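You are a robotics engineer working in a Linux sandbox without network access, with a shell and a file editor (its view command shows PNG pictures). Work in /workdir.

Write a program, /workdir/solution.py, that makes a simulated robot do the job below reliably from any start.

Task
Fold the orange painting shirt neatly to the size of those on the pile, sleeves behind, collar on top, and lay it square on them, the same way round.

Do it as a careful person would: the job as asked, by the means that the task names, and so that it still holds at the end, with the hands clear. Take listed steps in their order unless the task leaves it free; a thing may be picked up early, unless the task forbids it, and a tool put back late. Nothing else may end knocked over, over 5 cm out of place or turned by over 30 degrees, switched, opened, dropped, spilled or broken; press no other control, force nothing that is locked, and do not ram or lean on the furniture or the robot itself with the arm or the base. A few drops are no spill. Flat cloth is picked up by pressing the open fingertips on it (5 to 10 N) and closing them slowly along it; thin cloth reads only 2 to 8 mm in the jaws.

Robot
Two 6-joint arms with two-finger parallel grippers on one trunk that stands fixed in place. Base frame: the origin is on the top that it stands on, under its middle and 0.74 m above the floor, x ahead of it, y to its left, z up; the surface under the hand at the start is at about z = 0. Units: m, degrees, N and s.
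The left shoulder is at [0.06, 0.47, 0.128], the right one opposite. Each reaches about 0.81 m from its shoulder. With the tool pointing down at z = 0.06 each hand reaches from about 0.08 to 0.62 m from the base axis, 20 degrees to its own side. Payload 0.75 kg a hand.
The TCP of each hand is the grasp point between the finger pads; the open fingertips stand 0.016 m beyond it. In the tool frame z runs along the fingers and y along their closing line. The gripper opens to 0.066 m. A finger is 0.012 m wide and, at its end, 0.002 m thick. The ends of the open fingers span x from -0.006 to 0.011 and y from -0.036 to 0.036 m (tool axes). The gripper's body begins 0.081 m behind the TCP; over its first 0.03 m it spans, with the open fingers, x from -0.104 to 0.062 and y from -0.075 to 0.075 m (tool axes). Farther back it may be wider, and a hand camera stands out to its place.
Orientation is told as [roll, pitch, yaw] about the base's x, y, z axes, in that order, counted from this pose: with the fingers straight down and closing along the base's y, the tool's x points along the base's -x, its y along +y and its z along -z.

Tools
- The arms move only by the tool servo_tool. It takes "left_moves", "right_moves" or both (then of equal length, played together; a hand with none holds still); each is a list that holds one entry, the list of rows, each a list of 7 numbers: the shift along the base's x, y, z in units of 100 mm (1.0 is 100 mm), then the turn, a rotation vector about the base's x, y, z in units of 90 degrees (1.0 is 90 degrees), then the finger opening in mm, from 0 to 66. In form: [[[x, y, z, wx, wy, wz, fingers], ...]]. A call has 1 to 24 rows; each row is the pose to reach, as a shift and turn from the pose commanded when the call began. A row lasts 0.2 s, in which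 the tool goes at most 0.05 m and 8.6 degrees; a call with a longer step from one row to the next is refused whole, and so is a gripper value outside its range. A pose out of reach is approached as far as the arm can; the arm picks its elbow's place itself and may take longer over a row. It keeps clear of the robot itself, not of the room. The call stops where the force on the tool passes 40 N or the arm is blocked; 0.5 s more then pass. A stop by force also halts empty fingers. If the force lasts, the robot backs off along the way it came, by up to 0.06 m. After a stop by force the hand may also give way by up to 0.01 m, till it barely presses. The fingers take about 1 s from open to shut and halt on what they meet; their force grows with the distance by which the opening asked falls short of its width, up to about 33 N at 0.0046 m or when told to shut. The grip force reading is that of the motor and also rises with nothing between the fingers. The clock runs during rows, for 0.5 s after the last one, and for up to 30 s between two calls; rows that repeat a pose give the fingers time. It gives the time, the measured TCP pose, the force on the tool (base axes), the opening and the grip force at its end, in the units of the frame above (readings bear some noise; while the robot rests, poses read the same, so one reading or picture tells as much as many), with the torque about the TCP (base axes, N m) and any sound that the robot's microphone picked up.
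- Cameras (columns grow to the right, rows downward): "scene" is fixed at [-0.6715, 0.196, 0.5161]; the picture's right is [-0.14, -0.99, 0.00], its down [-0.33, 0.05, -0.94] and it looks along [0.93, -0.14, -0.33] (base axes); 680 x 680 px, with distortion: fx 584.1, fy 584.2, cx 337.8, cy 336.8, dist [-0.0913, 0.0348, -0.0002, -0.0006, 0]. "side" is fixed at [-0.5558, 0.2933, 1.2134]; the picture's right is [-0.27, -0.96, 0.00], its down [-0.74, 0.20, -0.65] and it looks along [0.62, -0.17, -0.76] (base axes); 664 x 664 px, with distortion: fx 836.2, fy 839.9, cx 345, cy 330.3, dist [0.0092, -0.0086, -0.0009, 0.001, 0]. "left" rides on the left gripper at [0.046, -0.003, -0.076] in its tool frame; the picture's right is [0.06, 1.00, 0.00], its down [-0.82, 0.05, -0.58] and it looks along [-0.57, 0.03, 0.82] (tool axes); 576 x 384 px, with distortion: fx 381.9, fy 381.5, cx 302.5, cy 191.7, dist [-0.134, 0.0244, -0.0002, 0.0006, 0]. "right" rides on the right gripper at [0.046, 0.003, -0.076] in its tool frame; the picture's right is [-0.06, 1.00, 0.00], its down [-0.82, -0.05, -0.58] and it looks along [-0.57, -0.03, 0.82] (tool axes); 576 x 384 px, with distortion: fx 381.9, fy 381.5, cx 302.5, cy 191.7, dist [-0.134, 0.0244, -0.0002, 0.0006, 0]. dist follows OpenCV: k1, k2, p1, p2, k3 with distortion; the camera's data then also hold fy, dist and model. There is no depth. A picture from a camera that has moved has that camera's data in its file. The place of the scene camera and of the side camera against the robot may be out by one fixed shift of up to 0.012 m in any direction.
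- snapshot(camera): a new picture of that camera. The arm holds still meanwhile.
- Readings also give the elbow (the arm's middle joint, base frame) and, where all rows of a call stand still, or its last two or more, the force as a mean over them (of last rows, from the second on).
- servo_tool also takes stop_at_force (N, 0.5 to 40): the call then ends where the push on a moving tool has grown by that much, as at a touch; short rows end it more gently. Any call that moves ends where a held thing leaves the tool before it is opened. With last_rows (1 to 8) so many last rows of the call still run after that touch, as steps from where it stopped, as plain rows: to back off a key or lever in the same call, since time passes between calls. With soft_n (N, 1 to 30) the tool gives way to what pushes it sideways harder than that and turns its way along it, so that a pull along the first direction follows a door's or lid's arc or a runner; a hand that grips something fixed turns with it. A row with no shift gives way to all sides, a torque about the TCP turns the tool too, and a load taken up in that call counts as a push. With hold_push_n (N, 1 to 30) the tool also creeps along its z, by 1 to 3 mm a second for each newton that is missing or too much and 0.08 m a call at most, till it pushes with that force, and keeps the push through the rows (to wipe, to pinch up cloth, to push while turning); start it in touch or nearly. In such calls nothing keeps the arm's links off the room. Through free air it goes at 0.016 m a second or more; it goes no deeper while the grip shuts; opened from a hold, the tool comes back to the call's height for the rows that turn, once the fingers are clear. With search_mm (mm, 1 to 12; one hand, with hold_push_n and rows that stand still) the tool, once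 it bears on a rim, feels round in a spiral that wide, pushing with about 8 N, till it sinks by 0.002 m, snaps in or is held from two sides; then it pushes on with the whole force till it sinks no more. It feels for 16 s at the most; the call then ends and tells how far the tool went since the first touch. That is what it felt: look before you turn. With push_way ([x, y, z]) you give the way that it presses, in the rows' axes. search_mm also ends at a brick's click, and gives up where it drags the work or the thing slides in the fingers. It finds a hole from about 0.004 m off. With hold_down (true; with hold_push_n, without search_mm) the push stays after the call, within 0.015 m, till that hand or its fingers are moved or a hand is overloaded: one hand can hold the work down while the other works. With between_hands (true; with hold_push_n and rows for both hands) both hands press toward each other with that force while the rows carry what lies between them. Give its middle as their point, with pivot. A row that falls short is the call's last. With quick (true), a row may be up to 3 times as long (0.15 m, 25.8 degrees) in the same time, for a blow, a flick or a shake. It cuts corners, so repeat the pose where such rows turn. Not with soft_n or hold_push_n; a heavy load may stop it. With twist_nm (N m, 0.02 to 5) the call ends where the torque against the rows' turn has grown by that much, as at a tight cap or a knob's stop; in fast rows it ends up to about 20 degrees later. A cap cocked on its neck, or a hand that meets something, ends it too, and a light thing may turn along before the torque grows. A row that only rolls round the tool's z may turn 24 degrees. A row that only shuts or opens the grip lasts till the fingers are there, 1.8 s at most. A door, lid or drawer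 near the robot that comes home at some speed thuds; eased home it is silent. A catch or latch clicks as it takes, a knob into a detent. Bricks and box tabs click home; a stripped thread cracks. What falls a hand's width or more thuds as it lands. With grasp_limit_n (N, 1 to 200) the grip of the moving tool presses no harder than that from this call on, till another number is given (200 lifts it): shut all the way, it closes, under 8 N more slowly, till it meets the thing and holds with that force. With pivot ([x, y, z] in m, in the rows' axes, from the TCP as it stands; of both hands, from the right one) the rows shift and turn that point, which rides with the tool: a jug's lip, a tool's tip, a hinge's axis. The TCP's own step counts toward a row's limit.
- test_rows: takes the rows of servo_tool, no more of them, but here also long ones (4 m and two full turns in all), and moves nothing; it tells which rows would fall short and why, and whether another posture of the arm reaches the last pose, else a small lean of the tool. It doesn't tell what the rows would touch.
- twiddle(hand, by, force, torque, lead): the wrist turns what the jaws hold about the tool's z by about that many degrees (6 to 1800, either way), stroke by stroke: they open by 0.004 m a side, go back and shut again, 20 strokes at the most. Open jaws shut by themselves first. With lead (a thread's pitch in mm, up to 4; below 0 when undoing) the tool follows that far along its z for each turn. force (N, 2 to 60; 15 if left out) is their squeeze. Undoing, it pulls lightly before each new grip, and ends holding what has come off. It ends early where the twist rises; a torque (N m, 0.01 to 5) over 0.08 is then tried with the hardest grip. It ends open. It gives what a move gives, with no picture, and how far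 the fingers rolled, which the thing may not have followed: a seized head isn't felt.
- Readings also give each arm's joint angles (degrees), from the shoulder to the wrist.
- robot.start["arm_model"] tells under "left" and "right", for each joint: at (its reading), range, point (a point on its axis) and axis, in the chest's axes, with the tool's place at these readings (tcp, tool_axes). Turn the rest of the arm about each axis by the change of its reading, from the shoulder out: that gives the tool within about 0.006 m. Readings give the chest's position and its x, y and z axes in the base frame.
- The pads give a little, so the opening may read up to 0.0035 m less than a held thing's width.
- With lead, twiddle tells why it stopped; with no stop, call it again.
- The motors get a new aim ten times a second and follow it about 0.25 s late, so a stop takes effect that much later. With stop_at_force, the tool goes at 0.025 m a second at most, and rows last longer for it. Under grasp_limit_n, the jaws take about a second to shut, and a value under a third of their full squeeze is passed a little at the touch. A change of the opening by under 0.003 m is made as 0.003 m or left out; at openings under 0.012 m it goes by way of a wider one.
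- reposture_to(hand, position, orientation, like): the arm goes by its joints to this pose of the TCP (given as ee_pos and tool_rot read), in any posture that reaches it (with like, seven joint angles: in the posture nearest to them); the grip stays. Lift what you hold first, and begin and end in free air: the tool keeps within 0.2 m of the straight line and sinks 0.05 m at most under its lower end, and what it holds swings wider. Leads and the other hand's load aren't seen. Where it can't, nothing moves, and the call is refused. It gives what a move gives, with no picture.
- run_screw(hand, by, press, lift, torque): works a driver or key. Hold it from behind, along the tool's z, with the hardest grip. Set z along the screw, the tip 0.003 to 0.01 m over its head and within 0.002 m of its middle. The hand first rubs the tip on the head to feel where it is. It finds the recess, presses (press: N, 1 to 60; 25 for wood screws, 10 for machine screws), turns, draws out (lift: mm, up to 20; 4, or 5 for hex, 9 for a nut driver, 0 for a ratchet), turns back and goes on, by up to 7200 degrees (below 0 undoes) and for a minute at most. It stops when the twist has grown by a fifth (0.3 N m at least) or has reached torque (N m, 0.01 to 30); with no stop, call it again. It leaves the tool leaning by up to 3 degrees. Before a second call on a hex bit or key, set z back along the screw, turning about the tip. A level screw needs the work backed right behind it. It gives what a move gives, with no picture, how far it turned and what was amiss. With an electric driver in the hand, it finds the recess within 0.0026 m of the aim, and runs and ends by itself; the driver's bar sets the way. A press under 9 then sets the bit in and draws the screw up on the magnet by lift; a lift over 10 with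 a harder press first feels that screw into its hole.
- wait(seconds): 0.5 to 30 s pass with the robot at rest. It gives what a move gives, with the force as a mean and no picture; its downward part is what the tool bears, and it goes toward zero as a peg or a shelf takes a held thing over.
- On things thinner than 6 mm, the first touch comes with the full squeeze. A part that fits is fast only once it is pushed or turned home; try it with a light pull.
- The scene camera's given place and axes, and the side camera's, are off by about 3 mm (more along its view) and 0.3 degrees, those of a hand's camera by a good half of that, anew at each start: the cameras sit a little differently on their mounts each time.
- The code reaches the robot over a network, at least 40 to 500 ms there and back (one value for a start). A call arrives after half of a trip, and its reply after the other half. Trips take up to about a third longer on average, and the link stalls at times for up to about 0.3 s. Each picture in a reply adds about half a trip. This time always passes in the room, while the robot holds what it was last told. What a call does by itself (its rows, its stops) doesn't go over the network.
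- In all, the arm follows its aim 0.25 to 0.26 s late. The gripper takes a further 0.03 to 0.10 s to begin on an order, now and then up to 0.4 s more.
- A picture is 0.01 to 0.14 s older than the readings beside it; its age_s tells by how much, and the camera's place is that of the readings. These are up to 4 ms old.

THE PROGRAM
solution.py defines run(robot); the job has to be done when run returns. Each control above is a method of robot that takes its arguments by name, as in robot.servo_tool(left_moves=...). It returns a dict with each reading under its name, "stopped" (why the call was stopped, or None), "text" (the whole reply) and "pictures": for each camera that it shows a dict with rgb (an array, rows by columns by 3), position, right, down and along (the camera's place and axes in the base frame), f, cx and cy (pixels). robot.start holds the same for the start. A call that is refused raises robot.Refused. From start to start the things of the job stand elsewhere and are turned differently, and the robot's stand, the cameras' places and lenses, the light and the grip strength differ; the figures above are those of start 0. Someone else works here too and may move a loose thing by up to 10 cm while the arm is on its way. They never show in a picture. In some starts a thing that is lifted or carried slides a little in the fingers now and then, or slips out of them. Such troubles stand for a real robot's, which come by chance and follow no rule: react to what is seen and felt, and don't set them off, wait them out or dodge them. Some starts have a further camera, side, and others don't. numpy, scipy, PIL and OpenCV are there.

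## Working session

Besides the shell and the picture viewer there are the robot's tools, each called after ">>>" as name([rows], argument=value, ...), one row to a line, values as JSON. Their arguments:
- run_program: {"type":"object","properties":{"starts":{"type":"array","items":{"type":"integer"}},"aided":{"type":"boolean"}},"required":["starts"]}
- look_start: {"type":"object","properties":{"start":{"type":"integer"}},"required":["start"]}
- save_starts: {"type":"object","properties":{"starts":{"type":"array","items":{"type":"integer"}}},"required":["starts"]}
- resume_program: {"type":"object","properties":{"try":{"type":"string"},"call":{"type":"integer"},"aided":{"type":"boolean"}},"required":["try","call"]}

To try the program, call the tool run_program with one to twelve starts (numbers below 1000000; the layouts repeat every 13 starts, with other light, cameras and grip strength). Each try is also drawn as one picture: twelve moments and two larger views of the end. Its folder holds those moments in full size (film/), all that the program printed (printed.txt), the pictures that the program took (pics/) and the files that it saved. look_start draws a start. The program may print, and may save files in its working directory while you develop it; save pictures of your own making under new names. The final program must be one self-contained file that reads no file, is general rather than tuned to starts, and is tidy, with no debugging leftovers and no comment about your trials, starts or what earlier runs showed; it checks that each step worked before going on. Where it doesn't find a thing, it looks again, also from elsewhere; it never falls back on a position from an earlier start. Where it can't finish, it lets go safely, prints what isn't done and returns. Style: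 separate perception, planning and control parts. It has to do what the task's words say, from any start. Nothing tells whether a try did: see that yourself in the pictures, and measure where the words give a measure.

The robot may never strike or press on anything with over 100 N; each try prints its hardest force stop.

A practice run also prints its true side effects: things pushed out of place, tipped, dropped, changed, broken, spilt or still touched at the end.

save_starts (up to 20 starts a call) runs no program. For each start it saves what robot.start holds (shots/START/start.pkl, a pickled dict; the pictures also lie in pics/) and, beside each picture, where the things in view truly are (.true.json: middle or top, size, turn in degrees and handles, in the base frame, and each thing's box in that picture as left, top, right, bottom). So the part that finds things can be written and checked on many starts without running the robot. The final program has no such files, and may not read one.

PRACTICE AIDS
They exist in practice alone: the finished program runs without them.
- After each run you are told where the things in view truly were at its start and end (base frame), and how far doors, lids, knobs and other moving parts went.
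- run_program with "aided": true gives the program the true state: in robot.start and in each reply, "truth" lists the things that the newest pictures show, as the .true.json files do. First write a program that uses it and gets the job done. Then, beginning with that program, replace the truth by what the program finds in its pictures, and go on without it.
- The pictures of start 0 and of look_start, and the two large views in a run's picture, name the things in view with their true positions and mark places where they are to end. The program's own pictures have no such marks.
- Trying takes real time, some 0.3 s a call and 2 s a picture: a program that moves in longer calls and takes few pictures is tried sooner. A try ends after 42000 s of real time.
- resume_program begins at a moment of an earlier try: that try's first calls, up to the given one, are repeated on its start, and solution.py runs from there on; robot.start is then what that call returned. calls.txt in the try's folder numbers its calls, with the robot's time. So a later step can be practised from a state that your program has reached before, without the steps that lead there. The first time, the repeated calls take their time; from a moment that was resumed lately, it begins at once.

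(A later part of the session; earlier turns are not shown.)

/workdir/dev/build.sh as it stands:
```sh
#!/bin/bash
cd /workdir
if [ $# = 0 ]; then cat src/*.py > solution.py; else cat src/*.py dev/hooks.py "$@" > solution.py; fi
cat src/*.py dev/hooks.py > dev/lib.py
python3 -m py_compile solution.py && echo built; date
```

```bash
cd /workdir && ls && ls src dev && wc -l src/* && cat build.sh && awk 'length>120{print FILENAME": "FNR}' src/*.py
```

```text
__pycache__
dev
pics
runs
shots
solution.py
src
start0
v
dev:
base0.py
build.sh
cal1.pkl
cal1.py
cal2.py
e1.py
ed.py
fake.py
fakeall.sh
fsum.sh
geo.py
hooks.py
ld.py
lib.py
mont.py
p_.py
pick.py
pin.py
py
roll.py
rs.sh
sag.py
seq.py
sum.sh
t1.py
t2.py
t3.py
t4.py
t5.py
t6.py
t_body.py
t_reach.py
t_spots.py
tr.sh
x1.py
x2.py
x3.py
x4.py
x5.py
x6.py
x7.py
x_common.py

src:
00_geometry.py
10_seeing.py
12_bench.py
14_shirt.py
20_reach.py
25_moves.py
27_folds.py
30_control.py
40_job.py
   202 src/00_geometry.py
   189 src/10_seeing.py
   125 src/12_bench.py
   323 src/14_shirt.py
   253 src/20_reach.py
   309 src/25_moves.py
   128 src/27_folds.py
   197 src/30_control.py
   253 src/40_job.py
  1979 totalcat: build.sh: No such file or directory
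```

```bash
cd /workdir && cat src/00_geometry.py src/10_seeing.py
```

```text
"""Spread out a crumpled T-shirt, fold it like those on the pile and lay it on them."""
import contextlib
import copy
import itertools

import cv2
import numpy as np
from scipy import ndimage
from scipy.optimize import least_squares
from scipy.spatial import cKDTree
from scipy.spatial.transform import Rotation

# ======================================================================================
# Geometry: the arms and the cameras (metres and radians, base frame)
# ======================================================================================

HANDS = ("left", "right")
OTHER = {"left": "right", "right": "left"}
SIDE = {"left": 1.0, "right": -1.0}
SHOULDER = {hand: np.array([0.06, 0.47 * SIDE[hand], 0.1279]) for hand in HANDS}
UPPER_ARM, FOREARM, TOOL_LENGTH = 0.30594, 0.3, 0.1998
ELBOW_CRANK = np.radians(11.31)
# The wrist is kept bent one way, so that no path crosses its singular, straight posture.
JOINT_MIN = np.radians([-60, -98, 22, -160, 12, -167])
JOINT_MAX = np.radians([150, 67, 168, 160, 121, 167])
TOOL_DOWN = np.diag([-1.0, 1.0, -1.0])
FINGERTIP = 0.016
MAST_FOOT, ARM_FOOT = 0.052, 0.108
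# Balls (x, y, z, radius in the tool frame) that cover the gripper.
GRIPPER_BALLS = np.array([
    [0, 0, -0.01, 0.015], [0, 0, -0.05, 0.03], [0, 0.05, -0.097, 0.028], [0, -0.05, -0.097, 0.028],
    [-0.078, 0, -0.11, 0.038], [0.044, 0, -0.088, 0.022], [0, 0, -0.14, 0.042], [0, 0, -0.2, 0.042]])
BALL_RADII = np.r_[GRIPPER_BALLS[:, 3], 0.035, 0.035, 0.035, 0.05]
OPEN_HAND_RADII = np.r_[0.042, 0.055, BALL_RADII[2:]]
UP = np.array([0.0, 0.0, 1.0])


class Trouble(Exception):
    """A step could not be done."""


def norm(v):
    return np.linalg.norm(v, axis=-1)


def unit(v):
    return v / np.maximum(norm(v), 1e-9)[..., None]


def heading(angle):
    return np.stack([np.cos(angle), np.sin(angle)], -1)


def bearing(v):
    return np.arctan2(v[..., 1], v[..., 0])


def across(v):
    """The plane vector turned a quarter to the left."""
    return np.stack([-v[..., 1], v[..., 0]], -1)


def wrap(angle, period=2 * np.pi):
    return (angle + period / 2) % period - period / 2


def at_height(xy, z):
    x, y, z = np.broadcast_arrays(np.asarray(xy)[..., 0], np.asarray(xy)[..., 1], z)
    return np.stack([x, y, z], -1).astype(float)


class Frame:
    """A place and a heading on the table, or an array of such."""

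    def __init__(self, origin, angle):
        self.origin, self.angle = np.asarray(origin, float), np.asarray(angle, float)
        self.ahead = heading(self.angle)

    def turned(self, local):
        local = np.asarray(local, float)
        return local[..., :1] * self.ahead + local[..., 1:] * across(self.ahead)

    def to_table(self, local):
        return self.origin + self.turned(local)

    def to_local(self, xy):
        x, y = np.moveaxis(xy - self.origin, -1, 0)
        cos, sin = np.moveaxis(self.ahead, -1, 0)
        return np.stack([x * cos + y * sin, y * cos - x * sin], -1)

    def beyond(self, xy):
        """How far points lie ahead of the line that runs across the heading."""
        return self.to_local(xy)[..., 0]

    def mirror(self, xy):
        return xy - 2 * self.beyond(xy)[..., None] * self.ahead


def turn(axis, angle):
    """Rotation matrices about a coordinate axis (0, 1 or 2)."""
    angle = np.asarray(angle, float)
    i, j = (axis + 1) % 3, (axis + 2) % 3
    matrix = np.zeros(angle.shape + (3, 3))
    matrix[..., axis, axis] = 1
    matrix[..., i, i] = matrix[..., j, j] = np.cos(angle)
    matrix[..., j, i] = np.sin(angle)
    matrix[..., i, j] = -np.sin(angle)
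    return matrix


def turn_between(start, end):
    return Rotation.from_matrix(end @ np.swapaxes(start, -1, -2)).as_rotvec()


def arm_chain(hand, q):
    """Elbow, TCP and tool axes at the joint angles q."""
    sense = -SIDE[hand]
    swing = turn(2, sense * q[..., 0])
    elbow = SHOULDER[hand] + UPPER_ARM * (swing @ turn(1, q[..., 1] + ELBOW_CRANK))[..., 2]
    forearm = swing @ turn(1, q[..., 1] + q[..., 2])
    axes = forearm @ turn(2, sense * q[..., 3]) @ turn(1, q[..., 4]) @ turn(2, sense * q[..., 5])
    return elbow, elbow + FOREARM * forearm[..., 2] + TOOL_LENGTH * axes[..., 2], axes


def tool_pose(hand, q):
    return arm_chain(hand, q)[1:]


def joints_for(hand, tcp, axes):
    """Joint angles for tool poses, and whether the arm can take them."""
    sense = -SIDE[hand]
    wrist = tcp - TOOL_LENGTH * axes[..., 2] - SHOULDER[hand]
    span = np.maximum(norm(wrist), 1e-3)
    bend = np.arccos(np.clip((span ** 2 - UPPER_ARM ** 2 - FOREARM ** 2) / (2 * UPPER_ARM * FOREARM), -1, 1))
    rise = np.arccos(np.clip((span ** 2 + UPPER_ARM ** 2 - FOREARM ** 2) / (2 * UPPER_ARM * span), -1, 1))
    upper = np.arctan2(norm(wrist[..., :2]), wrist[..., 2]) - rise
    swing = bearing(wrist)
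    rest = np.swapaxes(turn(2, swing) @ turn(1, upper + bend), -1, -2) @ axes
    q = np.stack([sense * swing, upper - ELBOW_CRANK, bend + ELBOW_CRANK,
                  sense * np.arctan2(rest[..., 1, 2], rest[..., 0, 2]),
                  np.arccos(np.clip(rest[..., 2, 2], -1, 1)),
                  sense * np.arctan2(rest[..., 2, 1], -rest[..., 2, 0])], -1)
    return q, np.all((q > JOINT_MIN) & (q < JOINT_MAX), -1)


def tool_axes(yaw, lean):
    """Fingers that close level, across the heading yaw, and point down, tilted toward it by lean."""
    return turn(2, yaw) @ turn(1, np.pi - np.asarray(lean))


def arm_balls(hand, q):
    """Centres of the balls that cover the gripper and the forearm."""
    elbow, tcp, axes = arm_chain(hand, q)
    gripper = tcp[..., None, :] + GRIPPER_BALLS[:, :3] @ np.swapaxes(axes, -1, -2)
    wrist = gripper[..., -1:, :]
    forearm = wrist + (elbow[..., None, :] - wrist) * np.array([0.22, 0.45, 0.7, 1.0])[:, None]
    return np.concatenate([gripper, forearm], -2)


def gap_between_arms(left_q, right_q):
    left, right = arm_balls("left", left_q), arm_balls("right", right_q)
    gaps = norm(left[..., :, None, :] - right[..., None, :, :]) - OPEN_HAND_RADII[:, None] - OPEN_HAND_RADII
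    return gaps.min((-1, -2))


class View:
    """A picture from the camera on a hand whose joints read so, with the camera's place and lens."""

    def __init__(self, picture, hand, joints):
        self.rgb = np.ascontiguousarray(picture["rgb"], np.uint8)
        self.position = np.asarray(picture["position"], float)
        self.axes = np.column_stack([picture["right"], picture["down"], picture["along"]])
        self.focal = np.array([picture["f"], picture.get("fy", picture["f"])])
        self.centre = np.array([picture["cx"], picture["cy"]])
        self.distortion = np.asarray(picture.get("dist", np.zeros(5)), float)
        tcp, axes = tool_pose(hand, joints)
        self.hand, self.joints = hand, joints
        self.mount = axes.T @ (self.position - tcp), axes.T @ self.axes

    def correct(self, errors):
        """Move the camera to where it is with these errors of six joints and of its mount's turn."""
        tcp, axes = tool_pose(self.hand, self.joints + errors[:6])
        self.position = tcp + axes @ self.mount[0]
        self.axes = axes @ cv2.Rodrigues(errors[6:9].copy())[0] @ self.mount[1]

    def project(self, points):
        local = (points - self.position) @ self.axes
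        depth = np.maximum(local[..., 2], 1e-3)
        x, y = local[..., 0] / depth, local[..., 1] / depth
        k1, k2, p1, p2, k3 = self.distortion
        r2 = x * x + y * y
        gain = 1 + r2 * (k1 + r2 * (k2 + r2 * k3))
        bent = np.stack([x * gain + 2 * p1 * x * y + p2 * (r2 + 2 * x * x),
                         y * gain + 2 * p2 * x * y + p1 * (r2 + 2 * y * y)], -1)
        return np.where((r2 < 1.6)[..., None], bent * self.focal + self.centre, -1e4)

    def sample(self, points, image=None):
        """The picture (or an image of its size) at a grid of points; black where they are out of view."""
        pixels = self.project(points).astype(np.float32)
        return cv2.remap(self.rgb if image is None else image, pixels, None, cv2.INTER_LINEAR)


# ======================================================================================
# Perception: colours, the map of the table and the calibration of the arms
# ======================================================================================

CELL = 0.002
MAP_ORIGIN = np.array([-0.26, -0.66])
MAP_SHAPE = (490, 660)
MAP_XY = MAP_ORIGIN + CELL * np.stack(np.indices(MAP_SHAPE), -1)


def to_cells(xy):
    return (np.asarray(xy)[..., :2] - MAP_ORIGIN) / CELL


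def read_map(layer, xy):
    cells = to_cells(xy)
    return ndimage.map_coordinates(layer, cells.reshape(-1, 2).T, order=1, mode="nearest").reshape(cells.shape[:-1])


def polygon_mask(polygon):
    mask = np.zeros(MAP_SHAPE, np.uint8)
    cv2.fillPoly(mask, [np.rint(to_cells(polygon)[:, ::-1] * 8).astype(np.int32)], 1, shift=3)
    return mask > 0


def depth_inside(mask):
    """How far each cell lies inside the mask; below zero outside it."""
    inside = cv2.distanceTransform(mask.astype(np.uint8), cv2.DIST_L2, 5)
    outside = cv2.distanceTransform((~mask).astype(np.uint8), cv2.DIST_L2, 5)
    return CELL * np.where(mask, inside - 0.5, 0.5 - outside)


def disc(radius):
    return cv2.getStructuringElement(cv2.MORPH_ELLIPSE, (2 * radius + 1, 2 * radius + 1))


def morph(mask, operation, radius):
    return cv2.morphologyEx(mask.astype(np.uint8), operation, disc(radius)) > 0


def blobs(mask, least):
    """The connected parts of a mask that have at least so many cells, the largest first."""
    _, labels, stats, _ = cv2.connectedComponentsWithStats(mask.astype(np.uint8))
    sizes = stats[1:, cv2.CC_STAT_AREA]
    return [labels == i + 1 for i in np.argsort(-sizes) if sizes[i] >= least]


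def outline(mask):
    contours, _ = cv2.findContours(mask.astype(np.uint8), cv2.RETR_EXTERNAL, cv2.CHAIN_APPROX_NONE)
    return MAP_ORIGIN + CELL * max(contours, key=len)[:, 0, ::-1]


def hull(points):
    """The convex hull, counter-clockwise."""
    return cv2.convexHull(np.float32(points))[:, 0].astype(float)


def box(low, high):
    return np.array([[low[0], low[1]], [high[0], low[1]], [high[0], high[1]], [low[0], high[1]]])


def lattice(low, high, step):
    return np.stack(np.meshgrid(*[np.arange(a, b + step / 2, step) for a, b in zip(low, high)], indexing="ij"), -1)


def around(polygon, step):
    """Points all round a polygon, at most step apart."""
    return np.concatenate([np.linspace(a, b, int(np.ceil(norm(b - a) / step)), endpoint=False)
                           for a, b in zip(polygon, np.roll(polygon, -1, 0))])


class WhiteBalance:
    """Takes a camera's colour cast out of its pictures, going by the white table."""

    def __init__(self):
        self.casts = []

    def apply(self, view):
        colours = view.sample(at_height(lattice([0.1, -0.5], [0.38, 0.5], 0.01), 0)).reshape(-1, 3).astype(float)
        colours = colours[colours.min(1) > 20]
        if len(colours) > 300:
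            colours = colours[colours[:, 1] >= np.percentile(colours[:, 1], 60)]
            self.casts.append(np.median(colours / colours[:, 1:2], 0))
        if self.casts:
            view.rgb = np.clip(view.rgb / np.median(self.casts, 0), 0, 255).astype(np.uint8)


def is_orange(rgb):
    hue, saturation, value = cv2.split(cv2.cvtColor(rgb, cv2.COLOR_RGB2HSV))
    return ((hue < 14) | (hue > 176)) & (saturation > 80) & (value > 42)


def is_blue(rgb):
    red, green, blue = cv2.split(rgb.astype(np.float32))
    return (blue > 1.36 * green + 6) & (blue > 1.15 * red) & (blue > 70)


def clear_of_fingers(view):
    """Where the picture is not covered by the open fingers of its own hand (255), with a rim of zeros."""
    mask = np.zeros(view.rgb.shape[:2], np.uint8)
    mask[3:-3, 3:-3] = 255
    for finger in ([(0, 124), (184, 85), (190, 130), (92, 384), (0, 384)],
                   [(576, 145), (428, 100), (417, 144), (494, 384), (576, 384)]):
        corners = np.array(finger)
        if view.hand == "right":
            corners[:, 0] = 606 - corners[:, 0]
            corners[corners[:, 0] == 30] += (-30, 9)
        cv2.fillPoly(mask, [corners.astype(np.int32)], 0)
    return mask


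def find_flower(view, height, near=None):
    """The middle of the largest whole flower print on the plane at that height, or None."""
    rgb = view.sample(at_height(MAP_XY, height))
    for petals in blobs(is_blue(rgb), 300):
        heart = ndimage.binary_fill_holes(petals) & ~petals
        warmth = np.clip(rgb[..., 0].astype(float) - rgb[..., 2], 0, None)[heart]
        if petals.sum() > 3500 or (warmth > 40).sum() < 12:
            continue
        middle = np.average(MAP_XY[heart], axis=0, weights=warmth)
        if norm(middle - MAP_XY[petals].mean(0)) < 0.012 and (near is None or norm(middle - near) < 0.16):
            return middle
    return None


def print_marks(views, flower):
    """Three marks on the pile's print, and their pixels in each hand view that shows it."""
    half, step = 85, 0.001
    offsets = step * (np.stack(np.indices((2 * half + 1, 2 * half + 1))[::-1], -1) - half)
    patches = []
    for view in views:
        middle = find_flower(view, flower[2], flower[:2])
        if middle is not None:
            points = at_height(middle + offsets, flower[2])
            shade = cv2.GaussianBlur(np.log(view.sample(points)[..., 1].astype(np.float32) + 5), (0, 0), 1.5)
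            clear = (view.sample(points, clear_of_fingers(view)) == 255).astype(np.uint8)
            patches.append((unit(view.position - flower)[2] + clear[30:-30, 30:-30].mean(), view, middle, shade, clear))
    marks = np.array([[0, 0], [45, 0], [0, 45]])
    sightings = []
    if patches:
        template = max(patches, key=lambda patch: patch[0])[3][half - 44:half + 45, half - 44:half + 45].copy()
    for _, view, middle, shade, clear in patches:
        warp = np.float32([[1, 0, half - 44], [0, 1, half - 44]])
        try:
            match, warp = cv2.findTransformECC(template, shade, warp, cv2.MOTION_AFFINE, (3, 60, 1e-5), clear, 3)
        except cv2.error:
            continue
        if match > 0.9:
            found = (marks + 44) @ warp[:, :2].T + warp[:, 2] - half
            sightings.append((view, view.project(at_height(middle + step * found, flower[2]))))
    return at_height(step * marks, 0), sightings


def fit_joint_errors(views, flower):
    """The errors of the joint readings that make all views of the pile's print agree.

    Gives the errors by hand, the print's place, and the views that agree with it.
    """
    spread = np.radians([1.0, 0.8, 0.6, 2.5, 2.0, 3.0, 0.15, 0.15, 0.15])
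    values = np.zeros(27)

    def errors_of(values):
        return {"left": values[:9] * spread, "right": values[9:18] * spread}

    def misses(values):
        errors, shifts = errors_of(values), values[18:].reshape(3, 3)
        points = flower + 0.05 * shifts[0] + marks + 0.004 * shifts * [[0], [1], [1]]
        for view, _ in sightings:
            view.correct(errors[view.hand])
        return np.array([view.project(points) - pixels for view, pixels in sightings])

    def residuals(values):
        miss = misses(values)
        return np.r_[miss[:, 0].ravel() / 0.6, (miss[:, 1:] - miss[:, :1]).ravel() / 0.5, values]

    for _ in range(2):
        marks, sightings = print_marks(views, flower)
        if len(sightings) < 4:
            return errors_of(values), flower, []
        values[18:] = 0
        values = least_squares(residuals, values, max_nfev=6).x
        values = least_squares(residuals, values, loss="cauchy", f_scale=3, max_nfev=25).x
        agreeing = [view for (view, _), miss in zip(sightings, misses(values)) if norm(miss[0]) < 2.5]
        flower = flower + 0.05 * values[18:21]
        for view in views:
            view.correct(errors_of(values)[view.hand])
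    return errors_of(values), flower, agreeing
```

```bash
cd /workdir && cat src/12_bench.py
```

```text
# ======================================================================================
# Perception: the pile and the table
# ======================================================================================

USUAL_PILE_HEIGHT = 0.036
FLOWER_TO_COLLAR = 0.18
# The rounded rear end and sides of a shirt on the pile reach this much farther than they are seen to from above.
ROUND_END, ROUND_SIDES = 0.013, 0.004
TABLE_HALF_WIDTH = 0.55


def find_chest(view, height, near=None):
    """The frame of a folded shirt's top (from its flower toward its collar), or None."""
    flower = find_flower(view, height, near)
    if flower is None:
        return None
    angles = np.radians(np.arange(0, 360, 2.5))
    rings = at_height(flower + np.arange(0.028, 0.042, 0.001)[:, None, None] * heading(angles), height)
    if view.sample(rings, clear_of_fingers(view)).min() < 255:
        return None
    petal = np.angle(-(view.sample(rings)[..., 1] * np.exp(8j * angles)).sum()) / 8
    frames = [Frame(flower, wrap(petal + i * np.pi / 4)) for i in range(8)]
    shoulders = lattice([0.075, -0.065], [0.14, 0.065], 0.005)
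    shares = [is_orange(view.sample(at_height(frame.to_table(shoulders), height))).mean() for frame in frames]
    return frames[np.argmax(shares)] if max(shares) > 0.85 else None


def measure_top(view, chest, height):
    """How far a folded shirt reaches behind its flower and how wide it is; None unless it is seen whole."""
    local = lattice([-0.12, -0.15], [0.22, 0.15], CELL)
    points = at_height(chest.to_table(local), height)
    cloth = blobs(is_orange(view.sample(points)), 1)[0]
    clear = view.sample(points, clear_of_fingers(view)) == 255
    if not ndimage.binary_erosion(clear, iterations=2)[cloth].all():
        return None
    band = cloth[np.abs(local[:, 0, 0] - 0.1) < 0.03]
    width = 2 * CELL * min(np.median(half.sum(1)) for half in np.array_split(band, 2, axis=1))
    return ROUND_END - np.percentile(local[cloth][:, 0], 0.3), ROUND_SIDES + width


class Pile:
    """The folded shirts. Their frame lies at the top one's flower and heads toward its collar."""

    def __init__(self, frame, height, tail, width):
        self.frame, self.height, self.tail, self.width = frame, height, tail, width
        self.length = tail + FLOWER_TO_COLLAR

    def corners(self, margin=0.0):
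        half = self.width / 2 + margin
        return self.frame.to_table(box([-self.tail - margin, -half], [FLOWER_TO_COLLAR + margin, half]))

    def distance(self, xy):
        middle = [(FLOWER_TO_COLLAR - self.tail) / 2, 0]
        excess = np.abs(self.frame.to_local(xy) - middle) - [self.length / 2, self.width / 2]
        return norm(np.maximum(excess, 0)) + np.minimum(excess.max(-1), 0)

    def shadow(self, view, height):
        """The cells of the plane at that height which the pile covers or hides from the camera."""
        corners, camera = self.corners(0.014), view.position
        cast = camera[:2] + (corners - camera[:2]) * (camera[2] - height) / (camera[2] - self.height)
        return polygon_mask(hull(np.vstack([corners, cast])))


def find_pile(views, height, near=None):
    """The pile, placed by the view that looks most steeply down on it, or None."""
    found = []
    for view in views:
        chest = find_chest(view, height, near)
        size = chest and measure_top(view, chest, height)
        if size and 0.02 < size[0] < 0.1 and 0.14 < size[1] < 0.25:
            found.append((unit(view.position - at_height(chest.origin, height))[2], chest, size))
    if not found:
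        return None
    _, chest, _ = max(found, key=lambda entry: entry[0])
    return Pile(chest, height, *np.percentile([size for _, _, size in found], 25, axis=0))


def find_table_ends(views):
    """The x of the table's back and front ends, each with whether a wall may stand there."""
    steps, counts, falls = (np.zeros(MAP_SHAPE[0]) for _ in range(3))
    points, rows = at_height(MAP_XY, 0), MAP_XY[:, 0, 0]
    for view in views:
        rgb = view.sample(points)
        usable = (view.sample(points, clear_of_fingers(view)) == 255) & ~is_orange(rgb)
        usable &= (unit(view.position - points)[..., 2] > 0.5) & (np.abs(MAP_XY[..., 1]) < 0.4)
        usable = morph(usable, cv2.MORPH_ERODE, 10)
        shade = cv2.blur(np.log(rgb.mean(-1) + 8), (9, 1))
        steps += (usable & (np.ptp([np.roll(shade, i, 0) for i in range(-3, 4)], axis=0) > 0.1)).sum(1)
        falls += (usable & (np.abs(np.roll(shade, 8, 0) - np.roll(shade, -8, 0)) > 0.5)).sum(1)
        counts += usable.sum(1)
    steps, falls = steps / (counts + 10), falls / (counts + 10)
    ends = []
    for outward in (np.nonzero(rows < -0.02)[0][::-1], np.nonzero(rows > 0.3)[0]):
        edge = outward[steps[outward] > 0.6]
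        if len(edge):
            edge = edge[np.abs(edge - edge[0]) <= 8]
            ends.append((rows[edge].mean(), falls[edge].mean() < 0.5))
        else:
            ends.append((rows[[outward[0], *outward[counts[outward] > 30]][-1]], True))
    return ends


class Bench:
    """The table with the pile. The folder is the hand on the free half, the stacker the one beside the pile."""

    def __init__(self, pile, ends):
        self.pile = pile
        (self.back, wall_behind), (self.front, wall_ahead) = ends
        self.walls = self.back - (0 if wall_behind else 0.2), self.front + (0 if wall_ahead else 0.25)
        self.folder = "left" if pile.corners().mean(0)[1] < 0 else "right"
        self.stacker = OTHER[self.folder]
        self.side = SIDE[self.folder]

    def on_table(self, xy):
        """How far points lie inside the table's rim."""
        x, y = np.moveaxis(xy, -1, 0)
        return np.minimum(np.minimum(x - self.back, self.front - x), TABLE_HALF_WIDTH - np.abs(y))

    def clearance(self, xy):
        """How far points are from what stands on the table or beside it."""
        return np.min([norm(xy) - MAST_FOOT, self.pile.distance(xy) - 0.012,
                       xy[..., 0] - self.walls[0], self.walls[1] - xy[..., 0],
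                       *[norm(xy - SHOULDER[hand][:2]) - ARM_FOOT for hand in HANDS]], 0)
```

```bash
cd /workdir && cat src/14_shirt.py
```

```text
# ======================================================================================
# Perception: the shirt
# ======================================================================================

# The flat pattern: along from the middle of the hem toward the collar, and across.
HEM_CORNER, ARMPIT, CUFF_LOW, CUFF_TOP, SHOULDER_SEAM, COLLAR_TIP, NAPE = np.array(
    [[0, 0.155], [0.256, 0.157], [0.244, 0.197], [0.33, 0.251], [0.395, 0.136], [0.44, 0.052], [0.427, 0]])
HALF_PATTERN = np.array([HEM_CORNER, ARMPIT, CUFF_LOW, CUFF_TOP, SHOULDER_SEAM, [0.428, 0.064], COLLAR_TIP,
                         [0.429, 0.035]])
PATTERN = np.vstack([HALF_PATTERN, NAPE, HALF_PATTERN[::-1] * [1, -1]])
PATTERN_RIM = around(PATTERN, 0.02)
PATTERN_DEPTH = depth_inside(polygon_mask(PATTERN)) - CELL / 2
# The rounded edge of a fold lies this far inside the line about which the cloth is mirrored.
FOLD_LOSS = 0.006
# Freshly folded, the shirt is about this high, and its flower lies at this place of the pattern.
PACKET_HEIGHT, FLOWER = 0.036, np.array([0.27, 0])
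# The hands that carry the collar over the strip see its hem from this far back.
HEM_VIEW = 0.115


class Sight:
    """The shirt's silhouette on a level plane, each cell from the camera that sees it best."""

    def __init__(self, bench, height):
        self.bench, self.height = bench, height
        self.views = []
        self.rgb = np.zeros(MAP_SHAPE + (3,), np.uint8)
        self.quality = np.zeros(MAP_SHAPE)
        self.ground = (bench.on_table(MAP_XY) > 0.004) & (bench.clearance(MAP_XY) > 0.004)
        self.cloth = self.depth = self.outline = self.petals = self.unknown = self.leeway = self.rim = None

    def add(self, view):
        points = at_height(MAP_XY, self.height)
        rgb = view.sample(points)
        robot = morph(~(is_orange(rgb) | is_blue(rgb)) & (rgb.max(-1) < 88), cv2.MORPH_OPEN, 3)
        clear = (view.sample(points, clear_of_fingers(view)) == 255) & ~morph(robot, cv2.MORPH_DILATE, 3)
        quality = (clear & ~self.bench.pile.shadow(view, self.height)) * unit(view.position - points)[..., 2]
        better = (quality > np.maximum(self.quality, 0.5)) & self.ground
        self.rgb[better], self.quality[better] = rgb[better], quality[better]
        self.views.append(view)
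        self.trace_cloth()

    def trace_cloth(self):
        blue = is_blue(self.rgb)
        parts = blobs(morph(morph(is_orange(self.rgb) | blue, cv2.MORPH_CLOSE, 2), cv2.MORPH_OPEN, 1), 150)
        parts = [part for part in parts if blue[part].mean() < 0.5]
        if parts:
            self.cloth = ndimage.binary_fill_holes(parts[0])
            self.depth, self.outline = depth_inside(self.cloth), outline(self.cloth)
            self.petals = morph(blue, cv2.MORPH_OPEN, 2) & polygon_mask(hull(self.outline))
            self.unknown = ((self.quality == 0) | (depth_inside(self.petals) > -0.042)) & ~self.cloth
            may_hide = self.depth > np.where(self.bench.on_table(MAP_XY) > 0.004, -0.025, -0.1)
            self.leeway = depth_inside(self.cloth | (self.unknown & may_hide))
            rim = self.outline[::3]
            known = read_map(depth_inside(self.unknown), rim) < -0.006
            self.rim = rim[known] if known.sum() > 10 else rim

    def gaps(self):
        """The cells that have still to be looked at."""
        wanted = (self.quality < 0.8) & self.ground & (self.bench.clearance(MAP_XY) > 0.02)
        if self.cloth is not None:
            wanted &= (self.depth > -0.012) & ((self.depth < 0.02) | (self.quality == 0))
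        return morph(wanted, cv2.MORPH_OPEN, 2)

    def share(self):
        """The silhouette's area against that of the flat shirt."""
        return 0.0 if self.cloth is None else self.cloth.sum() / (PATTERN_DEPTH > -CELL / 2).sum()

    def shows_print(self):
        return self.petals.sum() > 120

    def corners(self):
        """The points of the outline that stick out: their indices, and how sharp they are (0.5 if square)."""
        window = disc(14).astype(np.float32)
        filled = cv2.filter2D(self.cloth.astype(np.float32), -1, window / window.sum())
        sharpness = ndimage.gaussian_filter1d(1 - 2 * read_map(filled, self.outline), 1.5, mode="wrap")
        peaks = (sharpness == ndimage.maximum_filter1d(sharpness, 21, mode="wrap")) & (sharpness > 0.08)
        peaks[np.argmax(sharpness)] = True
        return np.nonzero(peaks)[0], sharpness[peaks]

    def ranked_corners(self, merit):
        """The corners, those first that are sharp, clear of the pile and of high merit (a function of their places)."""
        indices, sharpness = self.corners()
        corners = self.outline[indices]
        return corners[np.argsort(2 * (self.bench.pile.distance(corners) < 0.035) - merit(corners) - 0.06 * sharpness)]

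    def stitches(self):
        """For each point of the outline, how clearly (0 to 1) the dark line of a hem runs along it."""
        rim = ndimage.gaussian_filter1d(self.outline, 2, axis=0, mode="wrap")
        inward = across(unit(ndimage.gaussian_filter1d(self.outline, 3, axis=0, order=1, mode="wrap")))
        points = rim[:, None] + np.linspace(0.006, 0.022, 17)[:, None] * inward[:, None]
        shade = ndimage.gaussian_filter1d(read_map(np.log(self.rgb[..., 0] + 5.0), points), 3, axis=0, mode="wrap")
        groove = np.minimum(shade[:, :-8], shade[:, 8:]) - shade[:, 4:-4]
        return np.clip((groove.max(1) - 0.02) / 0.05, 0, 1)

    def grip_at(self, corner):
        """Where to pinch a corner: a frame just inside it that heads out of the cloth."""
        middle = MAP_XY[self.cloth & (norm(MAP_XY - corner) < 0.03)].mean(0)
        return Frame(middle, bearing(corner - middle))

    def bite(self, point, outward, depth):
        """The place on a line through the point that lies so deep inside the cloth's edge; farther in where the
        fingers would have no room at the edge."""
        line = point + np.arange(0.025, -0.1, -0.001)[:, None] * outward
        fit = (read_map(self.leeway, line + depth * outward) > 0) & (self.bench.on_table(line) > 0.034)
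        fit &= norm(line + 0.01 * outward) > MAST_FOOT + 0.032
        return line[np.argmax(fit)] if fit.any() else point

    def corner_near(self, expected, outward):
        """The point of the silhouette that stands for a corner expected there."""
        return self.outline[np.argmax((self.outline - expected) @ outward - 0.5 * norm(self.outline - expected))]


class Lie:
    """How the shirt lies: the pattern's frame, its stretch and shear, and the lines (frames that head out of
    the cloth) about which parts of it are folded over."""

    def __init__(self, frame, folds=(), strain=(0, 0, 0)):
        self.frame, self.folds, self.strain = frame, list(folds), np.asarray(strain, float)
        self.warp = np.array([[1 + strain[0], 0], [strain[2], 1 + strain[1]]])

    def place(self, pattern_points):
        """Where points of the pattern would lie without the folds."""
        return self.frame.to_table(np.asarray(pattern_points) @ self.warp)

    def in_pattern(self, xy):
        return self.frame.to_local(xy) @ np.linalg.inv(self.warp)

    def flat_depth(self, xy):
        return read_map(PATTERN_DEPTH, self.in_pattern(xy))

    def depth(self, xy):
        """How far points lie inside the silhouette that the shirt has if it lies so."""
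        depth = np.max([self.flat_depth(xy)] + [self.flat_depth(fold.mirror(xy)) for fold in self.folds], 0)
        for fold in self.folds:
            depth = np.minimum(depth, -fold.beyond(xy) - FOLD_LOSS)
        return depth

    def lack(self, sight, pattern_points=PATTERN_RIM):
        """How far points of the pattern fall outside the cloth that is seen."""
        xy = self.place(pattern_points)
        for fold in self.folds:
            beyond = fold.beyond(xy)
            xy = xy - (beyond + np.maximum(np.abs(beyond), FOLD_LOSS))[..., None] * fold.ahead
        return np.maximum(-read_map(sight.leeway, xy), 0)

    def misfit(self, sight, stride=1):
        """The mean distance between the two silhouettes."""
        return sum(np.minimum(np.abs(misses), 0.03).mean(-1)
                   for misses in (self.depth(sight.rim[::2 * stride]), self.lack(sight, PATTERN_RIM[::stride])))

    def refined(self, sight):
        """The lie near this one that fits the silhouette best."""
        def varied(change):
            folds = [Frame(fold.to_table([shift, 0]), fold.angle + 4 * swing)
                     for fold, (shift, swing) in zip(self.folds, change[6:].reshape(-1, 2))]
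            return Lie(Frame(self.frame.origin + change[:2], self.frame.angle + 4 * change[2]), folds, 4 * change[3:6])

        def residuals(change):
            lie = varied(change)
            misses = np.r_[lie.depth(sight.rim), lie.lack(sight)]
            return np.r_[misses / np.hypot(1, misses / 0.005) ** 0.7, [0.8, 0.8, 0.3] * lie.strain, 0.2 * change]

        start = np.r_[0, 0, 0, self.strain / 4, np.zeros(2 * len(self.folds))]
        return varied(least_squares(residuals, start, x_scale=0.01, max_nfev=30).x)


class Flank:
    """A guess at one side of the shirt: two corners of the outline as its hem corner and the top of its cuff.

    sign tells on which side of the pattern it lies; the doubt is small if the cloth between and beside the corners
    is shaped and stitched as a side seam and a sleeve are.
    """

    def __init__(self, sight, stitches, hem, cuff, sign, hem_sharpness):
        def stray(anchor, pattern_anchor, *stations):
            line = np.concatenate([np.linspace(a, b, 8) for a, b in zip(stations, stations[1:])])
            points = Frame(anchor, angle + swings[:, None]).to_table((line - pattern_anchor) * [1, sign])
            return np.minimum(np.abs(read_map(sight.depth, points)), 0.03).mean(1)

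        def stitched(index, first, last):
            return stitches.take(index + sign * np.arange(first, last), mode="wrap").mean()

        self.hem, self.cuff, self.sign = sight.outline[hem], sight.outline[cuff], sign
        chord, swings = (CUFF_TOP - HEM_CORNER) * [1, sign], np.radians(np.arange(-30, 31, 3))
        angle = bearing(self.cuff - self.hem) - bearing(chord)
        seam = stray(self.hem, HEM_CORNER, HEM_CORNER, ARMPIT - [0.04, 0]) + 0.01 * np.abs(swings)
        sleeve = (stray(self.cuff, CUFF_TOP, CUFF_TOP, CUFF_LOW, ARMPIT, ARMPIT - [0.04, 0])
                  + stray(self.cuff, CUFF_TOP, CUFF_TOP, SHOULDER_SEAM) + 0.02 * np.abs(swings))
        self.body = Frame(self.hem, angle + swings[np.argmin(seam)])
        self.sleeve = Frame(self.cuff, angle + swings[np.argmin(sleeve)])
        self.doubt = (seam.min() + sleeve.min() + 0.15 * abs(norm(self.cuff - self.hem) - 0.335)
                      + 0.01 * (1 - stitched(cuff, 3, 33)) + 0.006 * stitched(cuff, -50, -5)
                      + 0.009 * stitched(hem, -90, -5) + 0.02 * max(0.4 - hem_sharpness, 0))


def find_flanks(sight):
    """All guesses at a side of the shirt, the likeliest first."""
    stitches, corners = sight.stitches(), list(zip(*sight.corners()))
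    return sorted((Flank(sight, stitches, hem, cuff, sign, sharpness)
                   for (hem, sharpness), (cuff, _), sign in itertools.product(corners, corners, (1, -1))
                   if 0.24 < norm(sight.outline[hem] - sight.outline[cuff]) < 0.39), key=lambda flank: flank.doubt)


def fit_flat(sight):
    """The flat lie that explains the silhouette best."""
    angles = np.radians(np.arange(0, 360, 5))
    origins = Frame(MAP_XY[sight.cloth].mean(0), angles).to_table([-0.22, 0])
    misfits = Lie(Frame(origins[:, None], angles[:, None])).misfit(sight)
    return min((Lie(Frame(origins[i], angles[i])).refined(sight) for i in np.argsort(misfits)[:4]),
               key=lambda lie: lie.misfit(sight))


def is_flat(sight, lie, ease=0.0):
    """Whether the shirt's body lies as the pattern does, whatever the sleeves do; ease (m) widens the limits."""
    lanes, lack = np.abs(PATTERN_RIM[:, 1]), lie.lack(sight)
    body, excess = lack[lanes < ARMPIT[1] + 0.003], np.maximum(-lie.depth(sight.rim), 0)
    return (body.mean() + excess.mean() < 0.0044 + ease / 2 and max(body.max(), excess.max()) < 0.03 + 2 * ease
            and lack[lanes < 0.11].max() < 0.015 + ease and np.abs(lie.strain).max() < 0.07)


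class Oblong:
    """The box round a silhouette with two straight sides. Its frame lies at its rear end and heads along its middle
    to the tips of the collar; the bulge tells how far anything sticks out at its sides or rear."""

    def __init__(self, sight, angle):
        self.sight, self.frame = sight, Frame(MAP_XY[sight.cloth].mean(0), angle)
        for _ in range(3):
            along = self.frame.beyond(sight.outline)
            stations = np.linspace(along.min() + 0.02, along.max() - 0.055, 61)
            apart = sight.bench.pile.distance(self.places(stations[:, None], np.linspace(-0.1, 0.1, 7))).min(1)
            stations = stations[apart >= min(0.025, np.percentile(apart, 75))]
            right, left = self.limits(stations, 1)
            self.width = np.median(left - right)
            plain = np.argsort(np.abs(left - right - self.width))[:3 * len(stations) // 4]
            slope, offset = np.polyfit(stations[plain], (left + right)[plain] / 2, 1)
            self.frame = Frame(self.frame.to_table([0, offset]), self.frame.angle + np.arctan(slope))
        lanes = np.linspace(0.02, 0.08, 31) * [[1], [-1]]
        rear = np.percentile(self.limits(lanes[:, -10:])[0], 30)
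        self.frame = Frame(self.frame.to_table([rear, 0]), self.frame.angle)
        front = self.limits(lanes)[1]
        self.tips = np.column_stack([front.max(1), lanes[[0, 1], front.argmax(1)]])
        self.length, self.collar_lane = self.tips.mean(0)
        local = self.frame.to_local(sight.outline)
        self.bulge = max(np.abs(local[:, 1]).max() - self.width / 2, -local[:, 0].min())

    def limits(self, offsets, axis=0):
        """Where the cloth begins and ends on lines that run along an axis of the frame, at these offsets from it."""
        steps = np.arange(-0.3, 0.5, 0.001)
        local = np.stack(np.broadcast_arrays(steps, np.asarray(offsets)[..., None]), -1)
        inside = read_map(self.sight.depth, self.frame.to_table(np.roll(local, axis, -1))) > 0
        return steps[inside.argmax(-1)], steps[::-1][inside[..., ::-1].argmax(-1)]

    def lanes(self, station, inset):
        """Two offsets from the middle that lie so far inside the cloth's sides at a station."""
        return np.array(self.limits(station, 1)) + [inset, -inset]

    def places(self, stations, lanes):
        return self.frame.to_table(np.stack(np.broadcast_arrays(stations, lanes), -1))

    def corners(self):
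        return box([0, -self.width / 2], [self.length, self.width / 2])


def find_hem(views, pile, expected):
    """The frame of a strip that lies about as expected, from pictures of its hem end; None if that is not clear."""
    xy = expected.to_table(lattice([-0.08, -0.17], [HEM_VIEW - 0.045, 0.17], CELL))
    cloth = np.any([is_orange(view.sample(at_height(xy, 0.008))) for view in views], 0) & (pile.distance(xy) > 0.01)
    for part in blobs(morph(cloth, cv2.MORPH_OPEN, 2), 300)[:1]:
        lanes = np.nonzero(part.any(0))[0]
        ends = expected.to_local(xy[part.argmax(0)[lanes], lanes])
        ends = ends[ends[:, 0] < np.median(ends[:, 0]) + 0.02]
        ends = ends[len(ends) // 8:-len(ends) // 8]
        hem = Frame(expected.to_table(ends.mean(0)), expected.angle - np.arctan(np.polyfit(*ends.T[::-1], 1)[0]))
        local = hem.to_local(xy[part])
        right, left = np.percentile(local[local[:, 0] < 0.03, 1], [1, 99])
        middle = hem.to_table([-CELL / 2, (left + right) / 2])
        if abs(left - right - pile.width + 0.02) < 0.04 and abs(hem.angle - expected.angle) < 0.45:
            swing = -expected.to_local(middle)[1] / pile.length
            return Frame(middle, (hem.angle + expected.angle + swing) / 2)
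    return None


class Packet(Oblong):
    """The folded shirt, made from a strip that had its collar in a certain lane.

    The skew tells how far its upper half lies to the left of the lower one, the stray how far its collar ends from
    where the chest says it should. Where the pile hides the collar's tips, the chest stands in for them.
    """

    def __init__(self, sight, chest, strip_lane):
        super().__init__(sight, chest.angle)
        self.chest, self.strip_lane = chest, strip_lane
        neckline = chest.to_table(np.vstack([COLLAR_TIP * [[1, 1], [1, -1]], NAPE]) - FLOWER)
        self.collar_free = sight.bench.pile.distance(neckline).min() > 0.02
        expected = self.frame.to_local(neckline[:2])
        if not self.collar_free:
            self.tips, self.length = expected, expected[:, 0].mean()
        self.collar_lane = (self.tips[:, 1].mean() + expected[:, 1].mean()) / 2
        self.stray = max(np.abs(self.tips - expected)[:, 0].max(), -read_map(sight.leeway, neckline[2]))
        self.skew = 2 * (self.collar_lane + strip_lane)

    def is_sound(self, pile, ease):
        """Whether it is neat, apart from how its halves lie on each other."""
        return (-0.021 - ease < self.width - pile.width < 0.021 + ease + abs(self.skew) / 4
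                and self.bulge < 0.012 + ease and self.stray < 0.017 + ease)

    def is_square(self, pile, ease):
        return (abs(self.length - pile.length) < 0.016 + ease and abs(self.skew) < 0.026 + 2 * ease
                and abs(self.collar_lane) < 0.016 + ease)

    def frame_with(self, chest):
        """Where the packet lies if its chest is seen there."""
        return Frame(chest.to_table(self.chest.to_local(self.frame.origin)),
                     self.frame.angle + chest.angle - self.chest.angle)


def overhang(view, pile):
    """How far cloth reaches beyond the pile's edges."""
    cloth = morph(is_orange(view.sample(at_height(MAP_XY, pile.height + PACKET_HEIGHT / 2))), cv2.MORPH_OPEN, 1)
    return pile.distance(outline(blobs(cloth, 1)[0])).max()
```

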